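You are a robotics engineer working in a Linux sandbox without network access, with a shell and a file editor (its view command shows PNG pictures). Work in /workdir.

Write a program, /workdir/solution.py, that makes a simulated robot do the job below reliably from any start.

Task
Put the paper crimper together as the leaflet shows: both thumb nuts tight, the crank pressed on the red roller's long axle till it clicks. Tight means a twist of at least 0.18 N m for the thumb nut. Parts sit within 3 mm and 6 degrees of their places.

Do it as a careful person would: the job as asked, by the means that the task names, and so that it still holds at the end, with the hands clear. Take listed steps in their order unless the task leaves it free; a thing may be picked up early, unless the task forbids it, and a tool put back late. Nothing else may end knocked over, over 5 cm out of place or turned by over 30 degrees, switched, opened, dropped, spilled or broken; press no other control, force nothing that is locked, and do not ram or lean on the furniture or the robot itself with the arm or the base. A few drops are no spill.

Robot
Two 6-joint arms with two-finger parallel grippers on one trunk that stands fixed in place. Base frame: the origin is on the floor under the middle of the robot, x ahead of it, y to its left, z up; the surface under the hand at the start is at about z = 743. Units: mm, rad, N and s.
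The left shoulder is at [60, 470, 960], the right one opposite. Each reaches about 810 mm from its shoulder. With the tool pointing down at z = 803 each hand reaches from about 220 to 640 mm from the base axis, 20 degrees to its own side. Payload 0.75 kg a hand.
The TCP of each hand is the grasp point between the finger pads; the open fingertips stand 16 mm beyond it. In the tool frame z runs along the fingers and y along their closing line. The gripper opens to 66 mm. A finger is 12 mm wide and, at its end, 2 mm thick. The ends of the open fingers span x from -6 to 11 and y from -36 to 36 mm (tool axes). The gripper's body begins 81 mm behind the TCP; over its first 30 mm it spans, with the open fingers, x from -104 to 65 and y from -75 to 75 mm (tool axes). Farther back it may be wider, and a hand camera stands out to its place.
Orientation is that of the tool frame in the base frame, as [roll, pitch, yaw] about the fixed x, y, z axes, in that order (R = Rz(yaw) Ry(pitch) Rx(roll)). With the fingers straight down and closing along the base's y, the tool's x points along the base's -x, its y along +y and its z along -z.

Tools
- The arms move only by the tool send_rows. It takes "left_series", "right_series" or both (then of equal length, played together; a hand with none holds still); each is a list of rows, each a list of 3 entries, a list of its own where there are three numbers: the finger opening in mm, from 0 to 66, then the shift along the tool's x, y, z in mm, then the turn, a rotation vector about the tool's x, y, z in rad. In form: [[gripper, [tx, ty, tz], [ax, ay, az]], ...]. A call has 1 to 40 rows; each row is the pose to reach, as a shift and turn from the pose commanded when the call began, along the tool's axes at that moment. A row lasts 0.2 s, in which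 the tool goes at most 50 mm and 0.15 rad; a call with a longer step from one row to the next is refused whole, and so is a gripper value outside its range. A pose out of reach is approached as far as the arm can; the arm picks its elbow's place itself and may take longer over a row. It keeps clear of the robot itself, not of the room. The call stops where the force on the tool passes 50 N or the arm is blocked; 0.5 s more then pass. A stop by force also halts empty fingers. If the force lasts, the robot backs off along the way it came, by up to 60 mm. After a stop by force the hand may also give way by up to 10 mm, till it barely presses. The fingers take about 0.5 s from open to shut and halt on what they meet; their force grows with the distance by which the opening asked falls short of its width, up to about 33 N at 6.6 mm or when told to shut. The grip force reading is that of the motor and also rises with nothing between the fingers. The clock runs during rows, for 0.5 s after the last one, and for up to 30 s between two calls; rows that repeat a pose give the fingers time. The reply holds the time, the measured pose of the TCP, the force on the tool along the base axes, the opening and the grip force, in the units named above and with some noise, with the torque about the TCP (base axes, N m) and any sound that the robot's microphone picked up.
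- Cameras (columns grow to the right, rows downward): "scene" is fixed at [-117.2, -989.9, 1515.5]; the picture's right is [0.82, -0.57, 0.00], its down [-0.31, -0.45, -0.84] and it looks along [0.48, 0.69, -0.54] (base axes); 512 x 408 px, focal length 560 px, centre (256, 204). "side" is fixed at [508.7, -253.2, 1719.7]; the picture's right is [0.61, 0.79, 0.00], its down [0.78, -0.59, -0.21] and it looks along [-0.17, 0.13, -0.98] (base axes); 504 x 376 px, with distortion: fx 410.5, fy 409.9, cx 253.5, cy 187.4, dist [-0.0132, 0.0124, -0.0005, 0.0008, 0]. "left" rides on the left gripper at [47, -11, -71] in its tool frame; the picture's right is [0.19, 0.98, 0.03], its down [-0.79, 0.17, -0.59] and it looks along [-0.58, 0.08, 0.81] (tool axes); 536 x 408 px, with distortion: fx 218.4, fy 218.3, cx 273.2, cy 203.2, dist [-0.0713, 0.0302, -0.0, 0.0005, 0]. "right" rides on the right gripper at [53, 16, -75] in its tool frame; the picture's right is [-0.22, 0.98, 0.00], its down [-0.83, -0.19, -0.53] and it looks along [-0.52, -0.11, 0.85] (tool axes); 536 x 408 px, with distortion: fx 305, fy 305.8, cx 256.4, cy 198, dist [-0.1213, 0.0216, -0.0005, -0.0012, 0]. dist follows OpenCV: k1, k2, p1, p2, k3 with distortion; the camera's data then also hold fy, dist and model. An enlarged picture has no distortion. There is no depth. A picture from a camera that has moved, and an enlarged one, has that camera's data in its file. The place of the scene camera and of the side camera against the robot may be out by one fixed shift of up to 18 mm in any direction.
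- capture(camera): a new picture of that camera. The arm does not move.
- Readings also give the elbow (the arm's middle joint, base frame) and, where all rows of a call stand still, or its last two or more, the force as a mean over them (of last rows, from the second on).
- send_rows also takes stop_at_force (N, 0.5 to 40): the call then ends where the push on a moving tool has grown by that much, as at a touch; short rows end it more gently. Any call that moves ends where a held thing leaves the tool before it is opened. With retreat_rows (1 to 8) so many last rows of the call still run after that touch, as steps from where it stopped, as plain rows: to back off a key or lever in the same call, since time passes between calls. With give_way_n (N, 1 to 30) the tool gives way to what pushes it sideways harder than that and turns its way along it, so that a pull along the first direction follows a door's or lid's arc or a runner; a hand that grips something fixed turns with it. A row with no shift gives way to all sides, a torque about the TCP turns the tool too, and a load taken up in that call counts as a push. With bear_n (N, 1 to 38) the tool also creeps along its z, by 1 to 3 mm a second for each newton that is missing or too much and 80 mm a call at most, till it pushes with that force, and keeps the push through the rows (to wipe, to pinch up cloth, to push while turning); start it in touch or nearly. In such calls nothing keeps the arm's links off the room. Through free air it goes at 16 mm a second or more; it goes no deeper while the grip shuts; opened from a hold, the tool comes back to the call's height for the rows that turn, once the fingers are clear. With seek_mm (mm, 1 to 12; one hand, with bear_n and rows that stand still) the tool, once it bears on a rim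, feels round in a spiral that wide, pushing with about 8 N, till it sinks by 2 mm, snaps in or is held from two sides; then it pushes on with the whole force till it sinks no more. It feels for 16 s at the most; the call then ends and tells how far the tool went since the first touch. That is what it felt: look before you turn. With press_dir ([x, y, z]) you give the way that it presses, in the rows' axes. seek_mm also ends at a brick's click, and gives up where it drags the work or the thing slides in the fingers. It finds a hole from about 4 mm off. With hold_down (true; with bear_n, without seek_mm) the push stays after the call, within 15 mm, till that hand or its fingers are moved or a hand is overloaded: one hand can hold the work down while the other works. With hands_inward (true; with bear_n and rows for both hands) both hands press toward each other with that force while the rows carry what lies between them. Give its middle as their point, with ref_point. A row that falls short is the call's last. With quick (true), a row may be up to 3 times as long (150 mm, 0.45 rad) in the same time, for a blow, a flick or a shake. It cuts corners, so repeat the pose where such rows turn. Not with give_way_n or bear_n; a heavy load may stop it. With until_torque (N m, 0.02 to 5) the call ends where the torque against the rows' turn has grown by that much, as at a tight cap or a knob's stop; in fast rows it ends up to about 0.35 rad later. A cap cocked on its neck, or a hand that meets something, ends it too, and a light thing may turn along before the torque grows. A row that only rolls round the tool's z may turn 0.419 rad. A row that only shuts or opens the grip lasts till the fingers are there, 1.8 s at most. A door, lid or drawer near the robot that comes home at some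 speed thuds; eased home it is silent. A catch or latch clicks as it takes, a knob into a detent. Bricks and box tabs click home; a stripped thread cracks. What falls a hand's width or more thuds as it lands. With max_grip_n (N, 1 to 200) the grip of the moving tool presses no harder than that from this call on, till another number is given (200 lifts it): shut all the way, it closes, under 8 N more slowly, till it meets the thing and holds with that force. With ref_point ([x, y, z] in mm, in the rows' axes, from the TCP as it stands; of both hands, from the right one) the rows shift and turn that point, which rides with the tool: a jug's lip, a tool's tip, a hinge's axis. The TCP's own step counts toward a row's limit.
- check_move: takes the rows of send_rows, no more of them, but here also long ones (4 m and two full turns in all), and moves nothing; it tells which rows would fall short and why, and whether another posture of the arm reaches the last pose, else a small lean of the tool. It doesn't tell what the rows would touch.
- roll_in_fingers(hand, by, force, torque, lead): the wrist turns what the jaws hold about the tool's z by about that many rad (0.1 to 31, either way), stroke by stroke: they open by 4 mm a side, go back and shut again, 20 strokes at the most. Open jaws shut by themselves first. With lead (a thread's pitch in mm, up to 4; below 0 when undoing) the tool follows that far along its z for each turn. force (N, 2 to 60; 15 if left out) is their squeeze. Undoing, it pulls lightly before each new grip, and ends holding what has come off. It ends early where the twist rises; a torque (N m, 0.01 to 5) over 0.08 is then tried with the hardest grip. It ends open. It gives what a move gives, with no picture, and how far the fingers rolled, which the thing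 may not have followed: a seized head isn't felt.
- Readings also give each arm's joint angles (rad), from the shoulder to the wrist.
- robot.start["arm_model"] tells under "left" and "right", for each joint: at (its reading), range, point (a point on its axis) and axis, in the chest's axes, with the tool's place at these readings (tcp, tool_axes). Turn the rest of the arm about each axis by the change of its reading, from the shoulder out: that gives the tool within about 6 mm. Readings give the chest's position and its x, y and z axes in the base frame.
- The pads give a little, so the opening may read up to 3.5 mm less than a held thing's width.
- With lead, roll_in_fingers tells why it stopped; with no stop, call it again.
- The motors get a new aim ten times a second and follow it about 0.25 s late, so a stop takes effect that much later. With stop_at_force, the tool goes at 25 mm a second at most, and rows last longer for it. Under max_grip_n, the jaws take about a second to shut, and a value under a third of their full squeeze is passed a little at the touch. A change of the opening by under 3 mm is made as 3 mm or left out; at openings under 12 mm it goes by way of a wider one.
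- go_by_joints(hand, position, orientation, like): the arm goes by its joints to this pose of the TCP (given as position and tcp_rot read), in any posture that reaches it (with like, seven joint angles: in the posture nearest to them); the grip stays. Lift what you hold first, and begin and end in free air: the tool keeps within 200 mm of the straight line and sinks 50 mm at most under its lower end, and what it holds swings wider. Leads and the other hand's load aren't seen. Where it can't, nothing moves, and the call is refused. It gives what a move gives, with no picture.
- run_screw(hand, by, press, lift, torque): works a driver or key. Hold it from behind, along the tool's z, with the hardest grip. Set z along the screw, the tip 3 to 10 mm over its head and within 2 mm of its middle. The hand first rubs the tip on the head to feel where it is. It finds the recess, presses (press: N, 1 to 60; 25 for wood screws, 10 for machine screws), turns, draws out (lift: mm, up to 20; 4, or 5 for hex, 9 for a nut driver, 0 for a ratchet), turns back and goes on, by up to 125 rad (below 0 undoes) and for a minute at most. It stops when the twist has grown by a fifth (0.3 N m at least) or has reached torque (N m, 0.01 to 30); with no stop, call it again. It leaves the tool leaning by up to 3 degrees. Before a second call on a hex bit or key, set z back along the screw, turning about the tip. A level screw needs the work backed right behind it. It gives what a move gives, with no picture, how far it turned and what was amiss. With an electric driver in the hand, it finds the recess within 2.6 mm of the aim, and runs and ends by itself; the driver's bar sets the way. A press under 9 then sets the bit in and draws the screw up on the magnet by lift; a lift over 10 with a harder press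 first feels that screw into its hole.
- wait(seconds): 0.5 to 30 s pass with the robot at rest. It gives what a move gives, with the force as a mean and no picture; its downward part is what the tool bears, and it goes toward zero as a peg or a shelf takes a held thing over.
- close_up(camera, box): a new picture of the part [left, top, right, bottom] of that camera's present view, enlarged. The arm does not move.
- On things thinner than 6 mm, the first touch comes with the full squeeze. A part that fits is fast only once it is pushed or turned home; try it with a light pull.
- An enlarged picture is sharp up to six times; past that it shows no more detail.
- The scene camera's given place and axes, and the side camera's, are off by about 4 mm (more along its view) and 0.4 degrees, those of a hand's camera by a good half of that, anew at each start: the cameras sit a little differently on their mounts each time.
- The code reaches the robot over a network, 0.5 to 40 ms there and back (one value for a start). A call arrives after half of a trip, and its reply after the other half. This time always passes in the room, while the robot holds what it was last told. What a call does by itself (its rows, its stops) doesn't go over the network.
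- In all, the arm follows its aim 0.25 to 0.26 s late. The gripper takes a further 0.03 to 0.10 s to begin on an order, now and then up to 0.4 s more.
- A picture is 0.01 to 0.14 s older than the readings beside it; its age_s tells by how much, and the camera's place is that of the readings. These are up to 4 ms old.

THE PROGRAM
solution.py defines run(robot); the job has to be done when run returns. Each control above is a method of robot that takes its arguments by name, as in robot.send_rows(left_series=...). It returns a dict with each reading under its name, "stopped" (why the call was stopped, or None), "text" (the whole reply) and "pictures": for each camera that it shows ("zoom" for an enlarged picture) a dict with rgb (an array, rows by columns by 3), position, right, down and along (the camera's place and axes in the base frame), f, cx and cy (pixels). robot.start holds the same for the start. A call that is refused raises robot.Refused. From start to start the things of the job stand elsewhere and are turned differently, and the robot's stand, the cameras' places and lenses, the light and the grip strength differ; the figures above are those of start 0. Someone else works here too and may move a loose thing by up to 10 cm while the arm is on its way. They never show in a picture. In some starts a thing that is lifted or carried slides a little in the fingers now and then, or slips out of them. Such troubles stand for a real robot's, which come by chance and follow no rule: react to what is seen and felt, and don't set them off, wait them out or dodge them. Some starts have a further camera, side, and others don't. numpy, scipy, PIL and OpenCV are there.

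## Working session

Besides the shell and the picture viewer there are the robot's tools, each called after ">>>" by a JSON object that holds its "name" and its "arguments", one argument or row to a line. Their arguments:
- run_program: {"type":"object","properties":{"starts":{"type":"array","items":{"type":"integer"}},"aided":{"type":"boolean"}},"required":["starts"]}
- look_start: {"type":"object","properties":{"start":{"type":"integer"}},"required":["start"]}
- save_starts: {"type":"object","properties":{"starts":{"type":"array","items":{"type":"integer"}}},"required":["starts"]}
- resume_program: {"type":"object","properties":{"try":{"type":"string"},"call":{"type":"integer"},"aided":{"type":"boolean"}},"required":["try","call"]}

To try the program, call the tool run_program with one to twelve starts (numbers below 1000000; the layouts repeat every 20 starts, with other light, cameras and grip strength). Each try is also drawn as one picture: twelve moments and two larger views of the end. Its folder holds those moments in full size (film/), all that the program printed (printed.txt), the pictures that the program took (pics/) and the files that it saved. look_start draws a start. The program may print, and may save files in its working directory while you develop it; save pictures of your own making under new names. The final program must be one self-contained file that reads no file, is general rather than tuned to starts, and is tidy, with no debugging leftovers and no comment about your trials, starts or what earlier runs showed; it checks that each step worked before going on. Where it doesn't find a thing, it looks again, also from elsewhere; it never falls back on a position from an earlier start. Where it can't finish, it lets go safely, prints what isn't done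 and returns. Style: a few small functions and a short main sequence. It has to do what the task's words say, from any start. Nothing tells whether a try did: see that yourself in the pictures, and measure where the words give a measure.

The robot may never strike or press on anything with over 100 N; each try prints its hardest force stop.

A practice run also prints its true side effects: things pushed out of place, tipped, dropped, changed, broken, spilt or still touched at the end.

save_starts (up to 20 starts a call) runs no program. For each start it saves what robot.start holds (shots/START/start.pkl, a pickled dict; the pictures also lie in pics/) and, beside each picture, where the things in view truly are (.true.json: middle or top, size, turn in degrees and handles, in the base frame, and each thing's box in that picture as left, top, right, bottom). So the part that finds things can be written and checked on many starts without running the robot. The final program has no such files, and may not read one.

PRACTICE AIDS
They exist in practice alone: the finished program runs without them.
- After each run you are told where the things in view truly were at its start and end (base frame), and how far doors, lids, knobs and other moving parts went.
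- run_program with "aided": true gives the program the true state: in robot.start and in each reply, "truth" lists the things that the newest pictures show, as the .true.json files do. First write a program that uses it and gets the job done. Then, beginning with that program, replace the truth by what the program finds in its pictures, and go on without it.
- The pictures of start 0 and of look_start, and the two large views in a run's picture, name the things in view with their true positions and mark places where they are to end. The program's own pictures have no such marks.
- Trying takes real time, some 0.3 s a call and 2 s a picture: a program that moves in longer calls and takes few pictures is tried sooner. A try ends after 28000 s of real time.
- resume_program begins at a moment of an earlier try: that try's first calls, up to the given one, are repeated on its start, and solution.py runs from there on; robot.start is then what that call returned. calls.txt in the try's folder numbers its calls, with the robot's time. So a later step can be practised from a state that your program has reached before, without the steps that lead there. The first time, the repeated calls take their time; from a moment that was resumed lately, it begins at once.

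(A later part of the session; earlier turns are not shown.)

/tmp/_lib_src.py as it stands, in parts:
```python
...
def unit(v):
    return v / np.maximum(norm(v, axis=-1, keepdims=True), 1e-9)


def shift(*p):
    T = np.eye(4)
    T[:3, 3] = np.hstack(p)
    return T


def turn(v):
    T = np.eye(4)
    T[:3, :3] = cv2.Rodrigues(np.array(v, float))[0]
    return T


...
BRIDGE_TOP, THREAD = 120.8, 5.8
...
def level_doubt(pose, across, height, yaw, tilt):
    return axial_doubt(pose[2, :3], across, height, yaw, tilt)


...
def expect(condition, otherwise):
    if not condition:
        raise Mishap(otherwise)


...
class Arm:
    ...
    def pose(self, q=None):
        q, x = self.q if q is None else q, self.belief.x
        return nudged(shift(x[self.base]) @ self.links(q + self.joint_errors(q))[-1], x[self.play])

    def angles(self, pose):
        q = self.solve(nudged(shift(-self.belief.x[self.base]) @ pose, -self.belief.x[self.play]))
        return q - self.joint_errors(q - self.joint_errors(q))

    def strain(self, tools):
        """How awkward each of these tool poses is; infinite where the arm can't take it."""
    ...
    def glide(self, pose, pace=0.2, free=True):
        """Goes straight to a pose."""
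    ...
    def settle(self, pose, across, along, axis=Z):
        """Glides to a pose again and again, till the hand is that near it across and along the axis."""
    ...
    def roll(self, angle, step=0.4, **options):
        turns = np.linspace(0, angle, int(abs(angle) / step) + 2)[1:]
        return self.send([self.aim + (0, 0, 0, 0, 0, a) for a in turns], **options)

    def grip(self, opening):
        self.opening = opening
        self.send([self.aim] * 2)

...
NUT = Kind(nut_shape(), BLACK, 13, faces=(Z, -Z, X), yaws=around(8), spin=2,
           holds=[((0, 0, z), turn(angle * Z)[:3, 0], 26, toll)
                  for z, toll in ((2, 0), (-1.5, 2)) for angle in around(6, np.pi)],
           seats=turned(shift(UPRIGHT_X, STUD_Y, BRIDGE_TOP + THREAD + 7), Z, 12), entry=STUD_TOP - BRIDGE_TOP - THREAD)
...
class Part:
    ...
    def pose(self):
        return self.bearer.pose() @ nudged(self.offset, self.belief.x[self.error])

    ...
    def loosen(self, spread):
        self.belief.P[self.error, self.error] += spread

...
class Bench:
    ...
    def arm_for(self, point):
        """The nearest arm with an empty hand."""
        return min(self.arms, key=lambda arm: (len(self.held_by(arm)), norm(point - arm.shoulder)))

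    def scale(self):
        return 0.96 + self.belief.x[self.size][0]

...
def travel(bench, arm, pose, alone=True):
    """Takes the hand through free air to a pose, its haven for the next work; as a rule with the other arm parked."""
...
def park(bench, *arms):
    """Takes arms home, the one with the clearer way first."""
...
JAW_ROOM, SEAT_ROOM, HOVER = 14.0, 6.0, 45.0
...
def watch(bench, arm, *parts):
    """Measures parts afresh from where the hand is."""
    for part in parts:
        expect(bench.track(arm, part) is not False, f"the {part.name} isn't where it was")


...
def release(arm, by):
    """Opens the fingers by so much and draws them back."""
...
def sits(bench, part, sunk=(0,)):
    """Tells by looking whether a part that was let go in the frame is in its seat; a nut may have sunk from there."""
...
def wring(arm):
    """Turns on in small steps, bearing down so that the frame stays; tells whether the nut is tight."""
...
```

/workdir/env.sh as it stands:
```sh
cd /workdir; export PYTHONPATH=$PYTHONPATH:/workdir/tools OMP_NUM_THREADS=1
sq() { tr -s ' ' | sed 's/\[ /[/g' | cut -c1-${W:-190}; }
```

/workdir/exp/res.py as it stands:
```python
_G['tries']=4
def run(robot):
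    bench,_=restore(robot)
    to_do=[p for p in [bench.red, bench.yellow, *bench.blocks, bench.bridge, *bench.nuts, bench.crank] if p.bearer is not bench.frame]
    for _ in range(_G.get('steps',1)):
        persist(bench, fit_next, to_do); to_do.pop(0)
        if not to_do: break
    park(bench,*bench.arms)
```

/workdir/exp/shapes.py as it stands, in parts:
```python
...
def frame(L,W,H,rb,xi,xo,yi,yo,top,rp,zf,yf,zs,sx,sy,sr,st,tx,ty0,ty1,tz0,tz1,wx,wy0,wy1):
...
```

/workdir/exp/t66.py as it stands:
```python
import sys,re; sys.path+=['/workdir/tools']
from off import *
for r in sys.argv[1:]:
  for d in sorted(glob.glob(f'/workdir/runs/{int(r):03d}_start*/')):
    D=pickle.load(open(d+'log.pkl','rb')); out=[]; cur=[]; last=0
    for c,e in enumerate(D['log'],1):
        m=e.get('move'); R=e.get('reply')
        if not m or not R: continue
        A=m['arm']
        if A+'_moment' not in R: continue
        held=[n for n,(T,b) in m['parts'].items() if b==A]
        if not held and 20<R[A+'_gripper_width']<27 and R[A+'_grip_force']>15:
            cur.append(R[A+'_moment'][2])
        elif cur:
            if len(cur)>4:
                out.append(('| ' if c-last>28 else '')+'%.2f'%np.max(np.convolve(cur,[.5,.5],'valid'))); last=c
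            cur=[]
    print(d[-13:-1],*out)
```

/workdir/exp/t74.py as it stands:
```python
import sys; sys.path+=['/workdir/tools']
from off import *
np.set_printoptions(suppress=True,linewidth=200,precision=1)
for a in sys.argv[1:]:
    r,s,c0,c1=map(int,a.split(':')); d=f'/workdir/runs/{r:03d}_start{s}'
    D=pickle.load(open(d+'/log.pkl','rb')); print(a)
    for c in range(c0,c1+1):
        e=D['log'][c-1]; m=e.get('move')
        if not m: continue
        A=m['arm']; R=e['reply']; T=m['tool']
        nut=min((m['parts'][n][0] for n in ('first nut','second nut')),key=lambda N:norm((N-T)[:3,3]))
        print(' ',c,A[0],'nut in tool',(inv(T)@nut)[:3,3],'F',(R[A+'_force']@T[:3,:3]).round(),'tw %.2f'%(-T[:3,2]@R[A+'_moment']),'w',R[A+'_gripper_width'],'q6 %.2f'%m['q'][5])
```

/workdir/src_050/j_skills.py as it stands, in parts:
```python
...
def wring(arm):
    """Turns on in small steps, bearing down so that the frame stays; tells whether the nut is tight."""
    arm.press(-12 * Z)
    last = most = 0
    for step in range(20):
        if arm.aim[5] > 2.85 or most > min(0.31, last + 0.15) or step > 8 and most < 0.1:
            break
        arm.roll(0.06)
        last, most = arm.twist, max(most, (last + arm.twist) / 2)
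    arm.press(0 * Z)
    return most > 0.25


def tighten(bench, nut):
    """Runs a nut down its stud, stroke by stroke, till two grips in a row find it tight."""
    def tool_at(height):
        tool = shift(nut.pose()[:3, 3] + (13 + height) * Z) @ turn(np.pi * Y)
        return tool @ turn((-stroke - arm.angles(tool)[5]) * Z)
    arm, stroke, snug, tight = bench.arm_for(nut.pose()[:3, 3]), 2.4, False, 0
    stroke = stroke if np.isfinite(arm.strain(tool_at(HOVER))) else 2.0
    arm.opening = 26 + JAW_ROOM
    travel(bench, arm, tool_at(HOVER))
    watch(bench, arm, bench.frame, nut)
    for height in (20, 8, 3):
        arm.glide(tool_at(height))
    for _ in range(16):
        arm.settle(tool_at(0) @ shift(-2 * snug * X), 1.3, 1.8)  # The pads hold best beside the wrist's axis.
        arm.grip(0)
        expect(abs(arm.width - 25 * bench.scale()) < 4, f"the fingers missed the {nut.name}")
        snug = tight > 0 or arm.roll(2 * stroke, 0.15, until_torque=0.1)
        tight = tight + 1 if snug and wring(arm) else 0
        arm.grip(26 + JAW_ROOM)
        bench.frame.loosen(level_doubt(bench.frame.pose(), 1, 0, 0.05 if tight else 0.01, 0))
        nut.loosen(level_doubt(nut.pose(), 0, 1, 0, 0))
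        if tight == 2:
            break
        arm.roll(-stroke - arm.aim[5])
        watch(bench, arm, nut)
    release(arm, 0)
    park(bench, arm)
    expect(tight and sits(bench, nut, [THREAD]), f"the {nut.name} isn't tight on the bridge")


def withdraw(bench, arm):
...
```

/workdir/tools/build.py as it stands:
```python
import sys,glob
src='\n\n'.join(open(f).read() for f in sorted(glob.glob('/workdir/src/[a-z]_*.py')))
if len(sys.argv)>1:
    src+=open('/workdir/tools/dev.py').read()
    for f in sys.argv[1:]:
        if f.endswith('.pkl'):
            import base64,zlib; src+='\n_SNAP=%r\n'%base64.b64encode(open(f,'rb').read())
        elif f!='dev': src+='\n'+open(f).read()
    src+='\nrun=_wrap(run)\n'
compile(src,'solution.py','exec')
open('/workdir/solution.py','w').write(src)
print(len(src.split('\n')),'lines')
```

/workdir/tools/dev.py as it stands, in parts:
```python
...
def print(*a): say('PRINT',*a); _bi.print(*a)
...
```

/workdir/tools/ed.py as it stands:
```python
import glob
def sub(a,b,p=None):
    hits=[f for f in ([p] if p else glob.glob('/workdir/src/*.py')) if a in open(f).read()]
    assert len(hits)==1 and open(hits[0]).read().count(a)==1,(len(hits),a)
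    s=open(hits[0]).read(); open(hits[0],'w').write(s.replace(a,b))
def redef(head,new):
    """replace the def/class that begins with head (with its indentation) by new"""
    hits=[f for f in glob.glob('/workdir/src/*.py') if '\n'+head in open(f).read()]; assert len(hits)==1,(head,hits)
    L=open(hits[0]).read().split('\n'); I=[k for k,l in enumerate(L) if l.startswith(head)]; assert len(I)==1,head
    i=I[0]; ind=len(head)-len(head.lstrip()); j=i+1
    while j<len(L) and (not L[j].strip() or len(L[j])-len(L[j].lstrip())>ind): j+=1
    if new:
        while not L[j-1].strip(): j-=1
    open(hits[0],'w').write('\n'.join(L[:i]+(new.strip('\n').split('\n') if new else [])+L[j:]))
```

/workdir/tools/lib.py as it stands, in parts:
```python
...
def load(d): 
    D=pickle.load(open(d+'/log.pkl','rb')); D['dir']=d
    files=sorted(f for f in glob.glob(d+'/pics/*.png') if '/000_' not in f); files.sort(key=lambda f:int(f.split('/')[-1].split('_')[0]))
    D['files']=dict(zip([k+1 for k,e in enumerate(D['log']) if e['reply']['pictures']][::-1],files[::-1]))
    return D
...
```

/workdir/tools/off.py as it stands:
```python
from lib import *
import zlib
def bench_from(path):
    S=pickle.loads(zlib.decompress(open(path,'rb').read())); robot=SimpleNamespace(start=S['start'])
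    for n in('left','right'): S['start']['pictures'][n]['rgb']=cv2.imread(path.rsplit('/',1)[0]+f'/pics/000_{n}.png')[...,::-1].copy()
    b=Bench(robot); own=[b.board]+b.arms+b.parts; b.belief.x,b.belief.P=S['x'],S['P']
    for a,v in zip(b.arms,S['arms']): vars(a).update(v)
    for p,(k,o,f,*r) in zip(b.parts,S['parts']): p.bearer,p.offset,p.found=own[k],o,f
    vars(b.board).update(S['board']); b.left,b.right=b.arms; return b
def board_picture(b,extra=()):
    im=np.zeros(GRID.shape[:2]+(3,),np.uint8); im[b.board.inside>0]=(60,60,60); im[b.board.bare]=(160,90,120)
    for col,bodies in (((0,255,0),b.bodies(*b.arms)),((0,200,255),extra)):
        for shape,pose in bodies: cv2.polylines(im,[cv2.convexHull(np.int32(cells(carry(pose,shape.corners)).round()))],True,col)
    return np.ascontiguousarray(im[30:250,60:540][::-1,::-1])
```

```bash
. /workdir/env.sh; cd /workdir; cat > exp/t75.py <<'E'
import sys; sys.path+=['/workdir/tools']
from off import *
for r in sys.argv[1:]:
  for d in sorted(glob.glob(f'/workdir/runs/{r}_start*')):
    L=pickle.load(open(d+'/log.pkl','rb'))['log']; out={'left':[],'right':[]}
    for c,e in enumerate(L):
        if 'until_torque' in e['args']:
            A='left' if 'left_series' in e['args'] else 'right'
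            def T(R):
                ro,p,y=R[A+'_tcp_rot']; return shift(R[A+'_position'])@turn(y*Z)@turn(p*Y)@turn(ro*X)
            R0,R1=L[c-1]['reply'],e['reply']; T0,T1=T(R0),T(R1)
            s=unit(np.cross(Z,T0[:3,3]-(60,470 if A=='left' else -470,0)))
            g=-(T1-T0)[:3,:2].T@s
            if abs(g[0])>0.7: out[A].append(((T1-T0)[:3,3]@s/g[0],R1[A+'_gripper_width']-R0[A+'_gripper_width'],g[1]/g[0]))
    print(d[-4:],*[A[0]+' '+' '.join('%4.1f'%v[0]+('!' if v[1]<-0.6 else ' ') for v in o)+' gy %.1f |'%o[0][2] for A,o in out.items() if o])
E
python exp/t75.py 046 050;  python exp/t74.py 50:1044:437:470
```

```text
1020 r -0.3  -0.1   0.4  -0.4  -2.1  -2.1  -2.5  -1.8  -1.1   0.3  -0.2  -0.0  -1.0  -0.8  -1.4  -1.8  -0.5  -1.2  gy 0.0 |
1021 l -0.5  -0.5  -0.1  -1.3  -1.1  -0.1  -0.7   0.3  gy 0.0 | r -0.5   0.7  -0.6  -0.8  -1.5  -0.7  -0.4  -0.3  gy 0.0 |
1022 r -0.2   0.3  -2.1  -0.5  -1.8  -2.5  -1.3  -2.1   0.0  -0.6   0.1  -1.7  -1.9  -1.1  -1.5  -1.0  gy -0.1 |
1023 l -0.3   0.8  -0.1  -1.3  -1.7  -1.5  -1.3   0.0  -1.0  gy -0.0 | r  0.8   0.6  -0.8  -1.4  -1.2  -0.3  -1.0  -0.9  -1.8  gy 0.0 |
1024 l  1.0  -1.4  -1.1  -1.7  -1.0  -0.5  -1.5  -1.8  gy -0.0 | r  0.0   0.9  -1.4  -0.2  -2.1  -1.5  -2.5  -1.8  gy -0.0 |
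1025 r  0.2  -0.5  -1.6  -0.0  -0.3  -1.8  -1.4  -0.5  -1.1  -1.5  -1.7  -0.9  -2.3  -0.8  gy -0.0 |
1026 r -0.2  -1.0  -2.0  -1.1  -0.5  -1.5  -2.3  -1.4  -2.0   0.4  -1.2  -2.3  -3.2  -3.9  -3.0  -2.5  -2.4  -2.0  gy -0.0 |
1027 l  0.1  -0.5  -1.7  -1.0  -0.9  -1.3  -0.7  gy 0.0 | r -0.6  -0.4  -1.0  -1.4  -1.0  -1.7  -2.6  gy -0.0 |
1028 r -0.4  -0.6  -1.0  -0.0  -2.5  -2.8  -2.5  -0.2   0.2  -1.3  -1.1  -0.2  -1.7  -1.0  gy 0.0 |
1029 l -0.5  -1.1  -1.7  -1.2  -1.4  -2.8  -0.6  -0.4  -1.2  gy -0.0 | r  2.1   1.3   0.9  -0.7  -0.7  -0.6  -0.8  -1.3  -1.5  gy -0.0 |
1035 r -0.4   0.5  -0.7  -1.6  -0.3  -0.5  -0.0  -0.4  -1.1  -0.7  -0.3  -0.6  -2.4  -2.9  -1.3  -1.0  gy -0.1 |
1036 r -0.1  -0.9  -1.1  -1.2  -1.5  -0.9  -1.0  -0.7  -0.9  -2.5  -1.8  -0.8  gy -0.0 |
1030 l  1.4  -0.6  -1.2   0.5   0.5   0.2  -2.6  -1.7  -0.8  gy 0.0 | r  0.7  -0.7  -0.3  -0.4  -0.8  -2.1  -1.0  -3.2  -2.8  gy 0.0 |
1031 r -1.4  -0.5   0.1  -1.3  -0.8  -1.7  -1.7   0.1  -0.9  -1.6  -1.5  -0.9  -1.1  gy 0.0 |
1032 l  0.1   0.2  -0.6  -0.2  -1.3  -1.3   0.3  -0.7  -0.7  gy -0.0 | r  0.0  -0.1  -0.1   0.1  -0.0   0.2  -0.2  -0.3  -0.4  gy -0.1 |
1033 l  1.5  -0.4   0.3   0.0   0.0  -2.4  -2.9  -2.4  -2.7  -0.2! -3.6   0.1  -0.5  -0.3  -0.3  -1.1  -2.0  -1.5  -1.4  -1.6  gy -0.0 |
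1034 r -0.5   0.2   0.7  -0.4  -1.0  -0.7  -1.5  -1.7  -0.3  -0.4  -2.1  -2.0  -2.3  -0.5  gy -0.0 |
1037 l  0.2  -0.4   0.3  -1.2  -0.8  -1.8  -2.1  gy -0.1 | r -0.2  -0.2  -0.0  -0.9  -1.3  -1.1  -0.9  gy 0.0 |
1038 r -0.2  -0.4  -0.5   0.2  -1.8  -1.6  -2.4  -0.3  -0.6  -1.1  -0.9  -0.8  -1.4  -1.8  gy 0.0 |
1039 l  0.6  -0.8  -0.9  -0.7  -1.1  -0.7  -1.5  -2.0  -3.3  gy -0.0 | r  1.1  -1.2  -2.2  -1.3  -2.6  -1.7  -1.9  -2.6  -4.2! gy -0.1 |
1040 r  0.4   0.5  -0.0  -0.4  -0.7  -2.3  -2.1  -0.5  -0.8   1.5   0.7  -0.3  -1.4  -0.7  -0.7  -0.6   0.2  -0.3  gy 0.0 |
1041 l  0.5  -0.6  -1.9  -0.9  -0.3  -1.1  -1.9  -0.2  gy 0.0 | r -0.4   1.1   0.0  -0.4  -0.5  -0.2  -0.7  -0.8  gy 0.0 |
1043 l  0.5  -1.8  -0.8  -3.0  -0.5  -0.8  -1.7  -1.3  -2.4  gy -0.0 | r  0.5  -0.1  -1.1  -0.4  -0.6  -0.5  -0.4  -0.6  -1.8  gy 0.0 |
1044 l  0.5  -0.9  -0.5  -1.3   0.3  -0.3  -0.5  -1.5  gy 0.0 | r  1.3  -0.8   0.1  -1.4  -1.6  -2.4  -1.7  -1.8  gy -0.0 |
50:1044:437:470
  438 r nut in tool [ 0.   0.1 13.7] F [-2.  1. -0.] tw -0.05 w 23.5 q6 -2.40
  441 r nut in tool [-1.5 -1.4 13.3] F [ 4. -1.  0.] tw -0.04 w 23.0 q6 0.37
  442 r nut in tool [-1.4 -1.2 13.2] F [ -6.   3. -15.] tw 0.03 w 23.0 q6 0.37
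  443 r nut in tool [-1.8 -1.3 13. ] F [  0.  -1. -11.] tw 0.22 w 23.0 q6 0.40
  444 r nut in tool [-2.  -1.3 12.8] F [ -4.   3. -13.] tw 0.23 w 23.0 q6 0.46
  445 r nut in tool [-2.4 -1.3 12.5] F [  1.  -0. -11.] tw 0.22 w 23.0 q6 0.52
  446 r nut in tool [-2.7 -1.3 12.3] F [ -3.   2. -13.] tw 0.27 w 23.0 q6 0.58
  447 r nut in tool [-3.5 -1.6 12. ] F [ -1.   1. -12.] tw 0.09 w 22.4 q6 0.65
  448 r nut in tool [-3.8 -1.8 12. ] F [-3.  3. -2.] tw -0.10 w 22.1 q6 0.67
  449 r nut in tool [-3.8 -1.9 12. ] F [ 1. -0.  2.] tw -0.02 w 40.3 q6 0.65
  450 r nut in tool [ 3.8  1.  11.5] F [-2.  1.  2.] tw -0.01 w 40.3 q6 -2.39
  452 r nut in tool [ 1.4 -1.3 13.1] F [-6.  5. -1.] tw -0.02 w 40.3 q6 -2.40
  453 r nut in tool [ 1.5  0.3 14. ] F [-6.  6.  0.] tw -0.04 w 40.3 q6 -2.40
  454 r nut in tool [ 1.6  0.4 14. ] F [-4.  6. -2.] tw 0.01 w 23.8 q6 -2.39
  457 r nut in tool [ 1.6  0.4 14. ] F [-2.  3.  1.] tw -0.01 w 23.5 q6 -2.36
  458 r nut in tool [ 1.5  0.3 14. ] F [  3.  -3. -13.] tw 0.02 w 23.5 q6 -2.36
  459 r nut in tool [ 1.6  0.2 13.8] F [ -1.   1. -13.] tw 0.32 w 23.5 q6 -2.34
  460 r nut in tool [ 2.2  0.2 13.1] F [ -3.   2. -12.] tw 0.24 w 23.8 q6 -2.28
  461 r nut in tool [ 2.3  0.1 12.8] F [  1.  -2. -11.] tw 0.20 w 23.8 q6 -2.21
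  462 r nut in tool [ 2.6  0.2 12.2] F [  1.  -3. -10.] tw 0.14 w 23.5 q6 -2.13
  463 r nut in tool [ 2.4  0.3 11.5] F [  3.  -8. -14.] tw 0.06 w 23.2 q6 -2.07
  464 r nut in tool [ 2.7  0.3 11.4] F [-2.  3.  3.] tw -0.03 w 23.2 q6 -2.07
  465 r nut in tool [ 3.   0.5 11.4] F [ 2. -4.  1.] tw 0.02 w 40.3 q6 -2.07
  466 r nut in tool [ 2.3  1.6 11.2] F [ 0. -1.  0.] tw -0.03 w 40.3 q6 -2.39
  468 r nut in tool [ 1.8  0.1 14.3] F [ 4. -4.  3.] tw -0.01 w 40.3 q6 -2.40
  469 r nut in tool [ 2.   0.2 14.4] F [ 1. -1.  0.] tw 0.02 w 23.5 q6 -2.40
  470 r nut in tool [ 1.9  0.1 14.3] F [  1.   0. -14.] tw 0.05 w 23.5 q6 -2.40
```

```bash
. /workdir/env.sh; cd /workdir; grep -n "THREAD" src/*.py; python - <<'E'
import sys; sys.path+=['/workdir/tools']
from off import *
for d in sorted(glob.glob(f'/workdir/runs/050_start*'))[:8]:
    L=pickle.load(open(d+'/log.pkl','rb'))['log']; b=bench_from(d+'/snap_at_crank.pkl'); o=[]
    for c,e in enumerate(L):
        if 'until_torque' in e['args']:
            m=L[c-1]['move']; T=m['tool']; F=m['parts']['frame'][0]
            nut=min((m['parts'][n][0] for n in ('first nut','second nut')),key=lambda N:norm((N-T)[:3,3]))
            o.append('%.1f%s'%((inv(F)@nut)[2,3]/b.scale()-BRIDGE_TOP-7,'*' if e['reply']['stopped'] else ''))
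    print(d[-4:],*o)
E
```

```text
src/b_shapes.py:111:BRIDGE_TOP, THREAD = 120.8, 5.8
src/f_parts.py:61:           seats=turned(shift(UPRIGHT_X, STUD_Y, BRIDGE_TOP + THREAD + 7), Z, 12), entry=STUD_TOP - BRIDGE_TOP - THREAD)
src/j_skills.py:297:    sunk = np.linspace(0, THREAD * (part.kind is NUT), 3)
src/j_skills.py:353:    expect(tight and sits(bench, nut, [THREAD]), f"the {nut.name} isn't tight on the bridge")
1030 6.0 6.4 7.1 6.9 6.6 6.3 6.1 5.6 5.5* 6.0 7.0 7.6 7.3 6.9 6.4 6.2 5.3 4.9* 0.1*
1031 5.9 5.7 5.4 5.1 4.7 4.2 3.9* 5.7 5.7 5.7 5.1 4.8 4.3 4.1* 0.2*
1032 6.3 6.9 7.5 7.7 7.7 7.1 5.7 4.7 4.4 4.7* 6.1 6.4 6.8 6.9 6.4 5.8 5.0 4.0 3.0 2.7* 0.4*
1033 5.9 6.4 6.6 6.6 6.6 6.5 6.0 6.2 5.8 5.1 5.6* 6.1 6.5 6.7 7.0 6.6 6.3 5.8 5.3 4.6* 0.1*
1034 5.7 5.9 5.8 5.4 5.0 5.0 4.8* 5.9 6.4 6.0 5.7 5.4 4.9 4.8* -0.0*
1037 5.7 5.8 5.6 5.8 5.2 4.8 4.4* 5.8 5.6 5.6 5.6 5.3 5.1 5.1* -0.1*
1038 5.9 5.9 5.7 5.4 5.0 4.6 4.3 4.0* 5.8 5.7 5.8 5.1 4.5 4.1 3.5 3.2* 0.1*
1039 6.0 6.6 7.3 7.6 7.4 6.6 6.2 5.6 5.7* 4.2* 6.1 6.7 7.0 6.9 6.8 6.4 6.2 5.5 4.9* 0.1*
```

```bash
. /workdir/env.sh; cd /workdir; python - <<'E'
import sys; sys.path+=['/workdir/tools']
from ed import *
redef("def tighten(",'''
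def tighten(bench, nut):
    """Runs a nut down its stud, stroke by stroke, till two grips in a row find it tight."""
    def tool_at(height):
        tool = shift(nut.pose()[:3, 3] + (13.5 + height) * Z) @ turn(np.pi * Y)
        return tool @ turn((-stroke - arm.angles(tool)[5]) * Z) @ shift(-1.2 * X)
    arm, stroke, tight = bench.arm_for(nut.pose()[:3, 3]), 2.4, 0
    stroke = stroke if np.isfinite(arm.strain(tool_at(HOVER))) else 2.0
    arm.opening = 26 + JAW_ROOM
    travel(bench, arm, tool_at(HOVER))
    watch(bench, arm, bench.frame, nut)
    for height in (20, 8, 3):
        arm.glide(tool_at(height))
    for _ in range(18):
        arm.settle(tool_at(0), 1.3, 1.5)
        arm.grip(0)
        expect(abs(arm.width - 25 * bench.scale()) < 4, f"the fingers missed the {nut.name}")
        tight = tight + 1 if (tight or arm.roll(2 * stroke, 0.15, until_torque=0.1)) and wring(arm) else 0
        arm.grip(26 + JAW_ROOM)
        bench.frame.loosen(level_doubt(bench.frame.pose(), 1, 0, 0.05 if tight else 0.01, 0))
        sunk = THREAD if tight else PITCH * stroke / np.pi
        nut.offset[2, 3] = max(nut.offset[2, 3] - sunk, bench.scale() * (NUT.seats[0][2, 3] - THREAD))
        if tight == 2:
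            break
        arm.roll(-stroke - arm.aim[5])
        watch(bench, arm, nut)
    release(arm, 0)
    park(bench, arm)
    expect(tight and sits(bench, nut, [THREAD]), f"the {nut.name} isn't tight on the bridge")
''')
sub("BRIDGE_TOP, THREAD = 120.8, 5.8","BRIDGE_TOP, THREAD, PITCH = 120.8, 5.8, 0.95")
E
python tools/build.py exp/res.py runs/050_start1044/snap_at_firstnut.pkl; tools/lg 050 1044 | grep "SNAP.*nut";  tools/lg 050 1039 | grep "SNAP.*nut"; W=150 tools/lg 050 1033 208 228 | cut -c1-120;  W=150 tools/lg 050 1030 268 294 | cut -c1-150
```

```text
1987 lines
[338] SNAP at_firstnut 338
[487] SNAP at_secondnut 487
[375] SNAP at_firstnut 375
[539] SNAP at_secondnut 539
[208] SLIDE [458. -33.] 105 to [350. 75.] 105 11
[212] saw frame met 0.82 shown 1.00 chi 1 off [0.2 0.1 -0.5 0. 0. -0.1]
[213] glide [0.5 0.6 -3.6 0. 0.2 0.3] [1. -1. 2.]
[214] saw frame met 0.77 shown 0.91 chi 0 off [0.4 -0.5 -0.2 -0.1 0.1 0.1]
[215] glide [-1.1 1.4 -1.8 0.1 0.2 0.1] [-6. 7. 1.]
[216] glide [1.9 -0.9 2.3 -0.3 -0.4 -0.] [-1. 1. 2.]
[217] glide [-0.4 0.2 -0.3 0.1 0.1 0.] [1. -1. 2.]
[218] grip 36.0
[219] glide [0.2 0.6 -3.3 -0.1 0. 0.] [4. -6. -4.]
[220] glide [-2.5 -0.5 -3.5 0.5 -0.2 -3.3] [10. -11. -4.]
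[221] glide [-1.3 -0.5 -3.9 0.3 0.1 -0.1] [10. -13. -6.]
[222] glide [-5.6 -4.5 -3.6 0.4 0.2 0.1] [8. -14. -9.]
[223] glide [-2.4 -0.6 -2. -0.1 0.4 -0.1] [8. -12. -9.]
[224] glide [0.4 0.1 1.7 -0.4 0.4 2.8] [5. -8. -5.]
[225] TEXT stopped in row 1 (left hand): the held thing left the tool*
[226] anchor [-0.5 0.8 -0.9 0.2 0. 0.] [2. -3. 2.]
[227] anchor [-0.4 -0. -0. 0.1 0.2 0.1] [2. 0. 0.]
[227] PRINT Trouble: the left arm stopped: stopped in row 1 (left hand): the held thing left the tool; the commanded pos
[228] anchor [-0.7 0.8 -1.2 0.1 0.1 0.] [2. -2. 2.]
[272] saw yellow roller met 0.70 shown 0.82 chi 1 off [-0.6 -2. 1.5 -0.5 -0.6 -0.6]
[273] saw frame met 0.68 shown 0.78 chi 3 off [-0.4 0.6 0.2 0. -0.1 -0.2]
[273] SITS yellow roller True let go at [-0.5 0.2 -0.2 0. 0.1 -0.3] seen [-0.1 -1.5 0.3 -0. 0.1 0.2]
[273] SNAP at_firstblock 273
[277] MISSED False first block by right ['0.12/1.00', '0.19/1.00', '0.20/1.00']
[278] examine first block [376. -81. 755.] 0.51 1.00
[278] saw block met 0.51 shown 1.00 chi 22 off [0. 8.1 -0. -0.4 -0. 2.1]
[280] saw block met 0.53 shown 1.00 chi 1 off [6. 3.1 0.2 0.6 0.7 -0.6]
[280] PLAN first block right [361.3 -86.5 755.7] up [-0. 1. -0.] w 23.4 lean [-7.3 -8.] [-8.6 4.9] place [362. -325.]
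[282] saw block met 0.61 shown 1.00 chi 12 off [-2.5 -0.2 -1.3 -0.6 -0.8 0.9]
[283] glide [-0.3 -1. -0.2 -0.2 -0. 0.1] [-4. -4. 2.]
[284] saw block met 0.62 shown 1.00 chi 7 off [-1. -0.7 -0. -0.3 -0.4 0.4]
[285] glide [-0.9 -0.1 -0.2 0.3 -0. -0.3] [-4. -6. 3.]
[286] glide [1. -0.6 1.4 -0.3 -0. -0.] [-4. -5. 2.]
[287] glide [1.6 0.7 2.3 0.3 -0.4 -0.1] [0. -0. 6.]
[288] glide [1.7 0.7 2.2 0.3 -0.1 0.1] [-3. -5. 4.]
[289] glide [1.7 0.7 2.2 0.3 -0. 0.1] [-0. 0. 7.]
[290] glide [1.7 0.7 2.1 0.4 -0.1 0.] [-0. -2. 12.]
[291] glide [1.7 0.7 2.1 0.2 -0.3 -0.1] [0. -1. 14.]
[292] glide [1.6 0.7 2.1 0.3 -0.2 -0.4] [2. 0. 13.]
[293] grip 16.1
[293] PRINT Trouble: the fingers missed the first block
[294] anchor [0. 0. -0.1 0. 0. 0.] [-1. 0. -1.]
```

```bash
. /workdir/env.sh; cd /workdir; cat exp/two.py; python tools/build.py exp/res.py exp/two.py runs/050_start1044/snap_at_firstnut.pkl
```

```text
_G['steps']=2
1989 lines
```

>>> {"name": "resume_program", "arguments": {
  "try": "050_start1044",
  "call": 338
}}

```text
start 1044: the program ran to its end; ended at 994 s after 320 calls; force stops 0; side effects: none; picture: runs/051_start1044/film.png
truly, at the start (base frame, mm): crimper frame middle [424.0, 5.0, 805.0], turned -133.0 degrees; red fluted roller middle [356.0, 230.0, 755.0], turned 7.0 degrees; yellow fluted roller middle [442.0, 241.0, 755.0], turned 0.0 degrees; bearing block middle [461.0, -88.0, 753.0], turned 12.0 degrees; bearing block middle [561.0, -2.0, 753.0], turned 61.0 degrees; top bridge middle [544.0, -208.0, 752.0], turned -89.0 degrees; thumb nut middle [445.0, -293.0, 747.0], turned -79.0 degrees; thumb nut middle [406.0, -294.0, 747.0], turned -144.0 degrees; hand crank middle [555.0, 225.0, 749.0], turned 24.0 degrees; purple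 project board middle [445.0, 11.0, 740.0], turned -89.0 degrees; crimper leaflet middle [763.0, 71.0, 865.0], turned -77.0 degrees
truly, at the end (base frame, mm): crimper frame middle [348.0, -11.0, 805.0], turned 98.0 degrees; red fluted roller middle [346.0, -2.0, 792.0], turned 8.0 degrees; yellow fluted roller middle [348.0, -11.0, 821.0], turned 9.0 degrees; bearing block middle [357.0, -73.0, 836.0], turned -82.0 degrees; bearing block middle [338.0, 51.0, 836.0], turned 99.0 degrees; top bridge middle [348.0, -11.0, 853.0], turned -81.0 degrees; thumb nut middle [368.0, -72.0, 864.0], turned 9.0 degrees; thumb nut middle [327.0, 50.0, 864.0], turned 12.0 degrees; hand crank middle [555.0, 225.0, 749.0], turned 24.0 degrees
```

```bash
. /workdir/env.sh; cd /workdir; python exp/t75.py 051; python exp/t66.py 051; tools/lg 051 1044 | grep "torque grew" | cut -c1-50;  python tools/build.py exp/res.py exp/two.py runs/050_start1039/snap_at_firstnut.pkl
```

```text
1044 l  1.1  -0.7   1.4   0.0   0.6  -0.8   0.2   1.1  gy 0.0 | r  1.0   0.5   1.9   0.1   1.0   0.6   0.8   0.2  gy -0.0 |
51_start1044 | 0.31 0.35 | 0.33 0.24 0.35 0.27 0.31 0.33
[98] TEXT stopped in row 20 (right hand): the torq
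[219] TEXT stopped in row 20 (left hand): the torq
[245] TEXT stopped in row 2 (left hand): the torqu
[289] TEXT stopped in row 2 (right hand): the torq
1989 lines
```

>>> {"name": "resume_program", "arguments": {
  "try": "050_start1039",
  "call": 375
}}

```text
start 1039: the program ran to its end; ended at 1047 s after 309 calls; force stops 0; side effects: none; picture: runs/052_start1039/film.png
truly, at the start (base frame, mm): crimper frame middle [384.0, 52.0, 803.0], turned 10.0 degrees; red fluted roller middle [401.0, 299.0, 753.0], turned 170.0 degrees; yellow fluted roller middle [488.0, 293.0, 753.0], turned 43.0 degrees; bearing block middle [348.0, -102.0, 750.0], turned -77.0 degrees; bearing block middle [463.0, -12.0, 750.0], turned 42.0 degrees; top bridge middle [489.0, -171.0, 750.0], turned 81.0 degrees; thumb nut middle [537.0, -178.0, 745.0], turned 135.0 degrees; thumb nut middle [568.0, -118.0, 745.0], turned 15.0 degrees; hand crank middle [570.0, 270.0, 747.0], turned 4.0 degrees; purple project board middle [448.0, 65.0, 738.0], turned -100.0 degrees
truly, at the end (base frame, mm): crimper frame middle [330.0, 23.0, 803.0], turned 98.0 degrees; red fluted roller middle [329.0, 33.0, 791.0], turned 8.0 degrees; yellow fluted roller middle [331.0, 23.0, 819.0], turned -172.0 degrees; bearing block middle [339.0, -40.0, 835.0], turned -83.0 degrees; bearing block middle [322.0, 86.0, 835.0], turned 97.0 degrees; top bridge middle [329.0, 24.0, 852.0], turned 98.0 degrees; thumb nut middle [310.0, 85.0, 862.0], turned -147.0 degrees; thumb nut middle [350.0, -38.0, 862.0], turned 76.0 degrees; hand crank middle [570.0, 270.0, 747.0], turned 4.0 degrees
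```

```bash
. /workdir/env.sh; cd /workdir; python exp/t75.py 052; python exp/t66.py 052; tools/lg 052 1039 | grep "torque grew" | cut -c1-50
```

```text
1039 l  0.9   1.9   0.4   1.8  -0.6   0.7   1.7   2.0  -0.5  gy -0.0 | r  1.6   2.4   0.7   1.6   1.1   0.3   0.4   0.3   0.8  gy -0.1 |
52_start1039 | 0.33 0.34 | 0.35 0.37 0.34 0.33
[104] TEXT stopped in row 30 (right hand): the tor
[240] TEXT stopped in row 29 (left hand): the torq
[281] TEXT stopped in row 3 (right hand): the torq
```

```bash
. /workdir/env.sh; cd /workdir; python exp/t74.py 51:1044:100:122 51:1044:221:268 51:1044:291:312 | awk '{for(i=1;i<=NF;i++) if($i=="tw") printf "%s(%s) ", $(i+1), $(i+3)} /^51/{print ""}'; echo; cat exp/t66.py
```

```text
0.01(23.0) 0.04(23.0) 0.29(23.0) 0.27(23.0) 0.35(23.0) -0.00(23.0) -0.02(40.0) -0.01(40.0) -0.05(23.5) 0.01(23.5) 0.09(23.2) 0.16(23.2) 0.30(23.0) 0.41(23.0) 0.03(23.0) 0.04(40.0) -0.02(40.0) 0.04(40.0) 0.02(40.0) -0.00(40.0) 0.03(40.0) 
0.01(23.0) 0.03(23.0) 0.16(23.0) 0.24(23.0) 0.32(23.0) 0.35(23.0) 0.01(23.0) 0.02(40.0) -0.03(40.0) 0.03(40.0) 0.09(23.8) 0.07(23.8) 0.26(23.8) 0.23(23.8) 0.17(23.5) 0.03(23.2) -0.01(23.2) 0.00(40.3) 0.02(40.3) -0.04(40.3) 0.01(40.3) 0.03(23.8) 0.03(23.5) -0.03(23.5) 0.13(23.5) 0.08(23.2) 0.21(23.2) 0.21(23.2) 0.30(23.2) 0.29(23.2) 0.41(23.2) 0.05(23.2) 0.00(40.3) 0.00(40.3) 0.03(40.3) 0.08(23.5) -0.02(23.5) 0.27(23.5) 0.26(23.8) 0.14(23.8) 0.14(23.5) 0.04(23.2) 0.03(23.2) 
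-0.00(23.2) -0.01(23.2) 0.19(23.2) 0.30(23.2) 0.32(23.2) -0.04(23.2) -0.01(40.3) 0.03(40.3) 0.03(40.3) -0.01(23.5) -0.02(23.5) 0.09(23.2) 0.09(23.2) 0.24(23.2) 0.32(23.2) 0.35(23.2) -0.09(23.2) -0.03(40.3) 0.01(40.3) 0.04(40.3) -0.02(40.3) 
import sys,re; sys.path+=['/workdir/tools']
from off import *
for r in sys.argv[1:]:
  for d in sorted(glob.glob(f'/workdir/runs/{int(r):03d}_start*/')):
    D=pickle.load(open(d+'log.pkl','rb')); out=[]; cur=[]; last=0
    for c,e in enumerate(D['log'],1):
        m=e.get('move'); R=e.get('reply')
        if not m or not R: continue
        A=m['arm']
        if A+'_moment' not in R: continue
        held=[n for n,(T,b) in m['parts'].items() if b==A]
        if not held and 20<R[A+'_gripper_width']<27 and R[A+'_grip_force']>15:
            cur.append(R[A+'_moment'][2])
        elif cur:
            if len(cur)>4:
                out.append(('| ' if c-last>28 else '')+'%.2f'%np.max(np.convolve(cur,[.5,.5],'valid'))); last=c
            cur=[]
    print(d[-13:-1],*out)
```

```bash
. /workdir/env.sh; cd /workdir; python - <<'E'
import sys; sys.path+=['/workdir/tools']
from ed import *
sub('''    last = most = 0
    for step in range(20):
        if arm.aim[5] > 2.85 or most > min(0.31, last + 0.15) or step > 8 and most < 0.1:''','''    last, most, sliding_off = 0, 0, arm.width - 1.1
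    for step in range(20):
        if most > 0.31 or step > 8 and most < 0.1 or arm.aim[5] > 2.85 or arm.width < sliding_off:''')
E
python tools/build.py dev; awk 'length>120' src/*.py
```

```text
1976 lines
```

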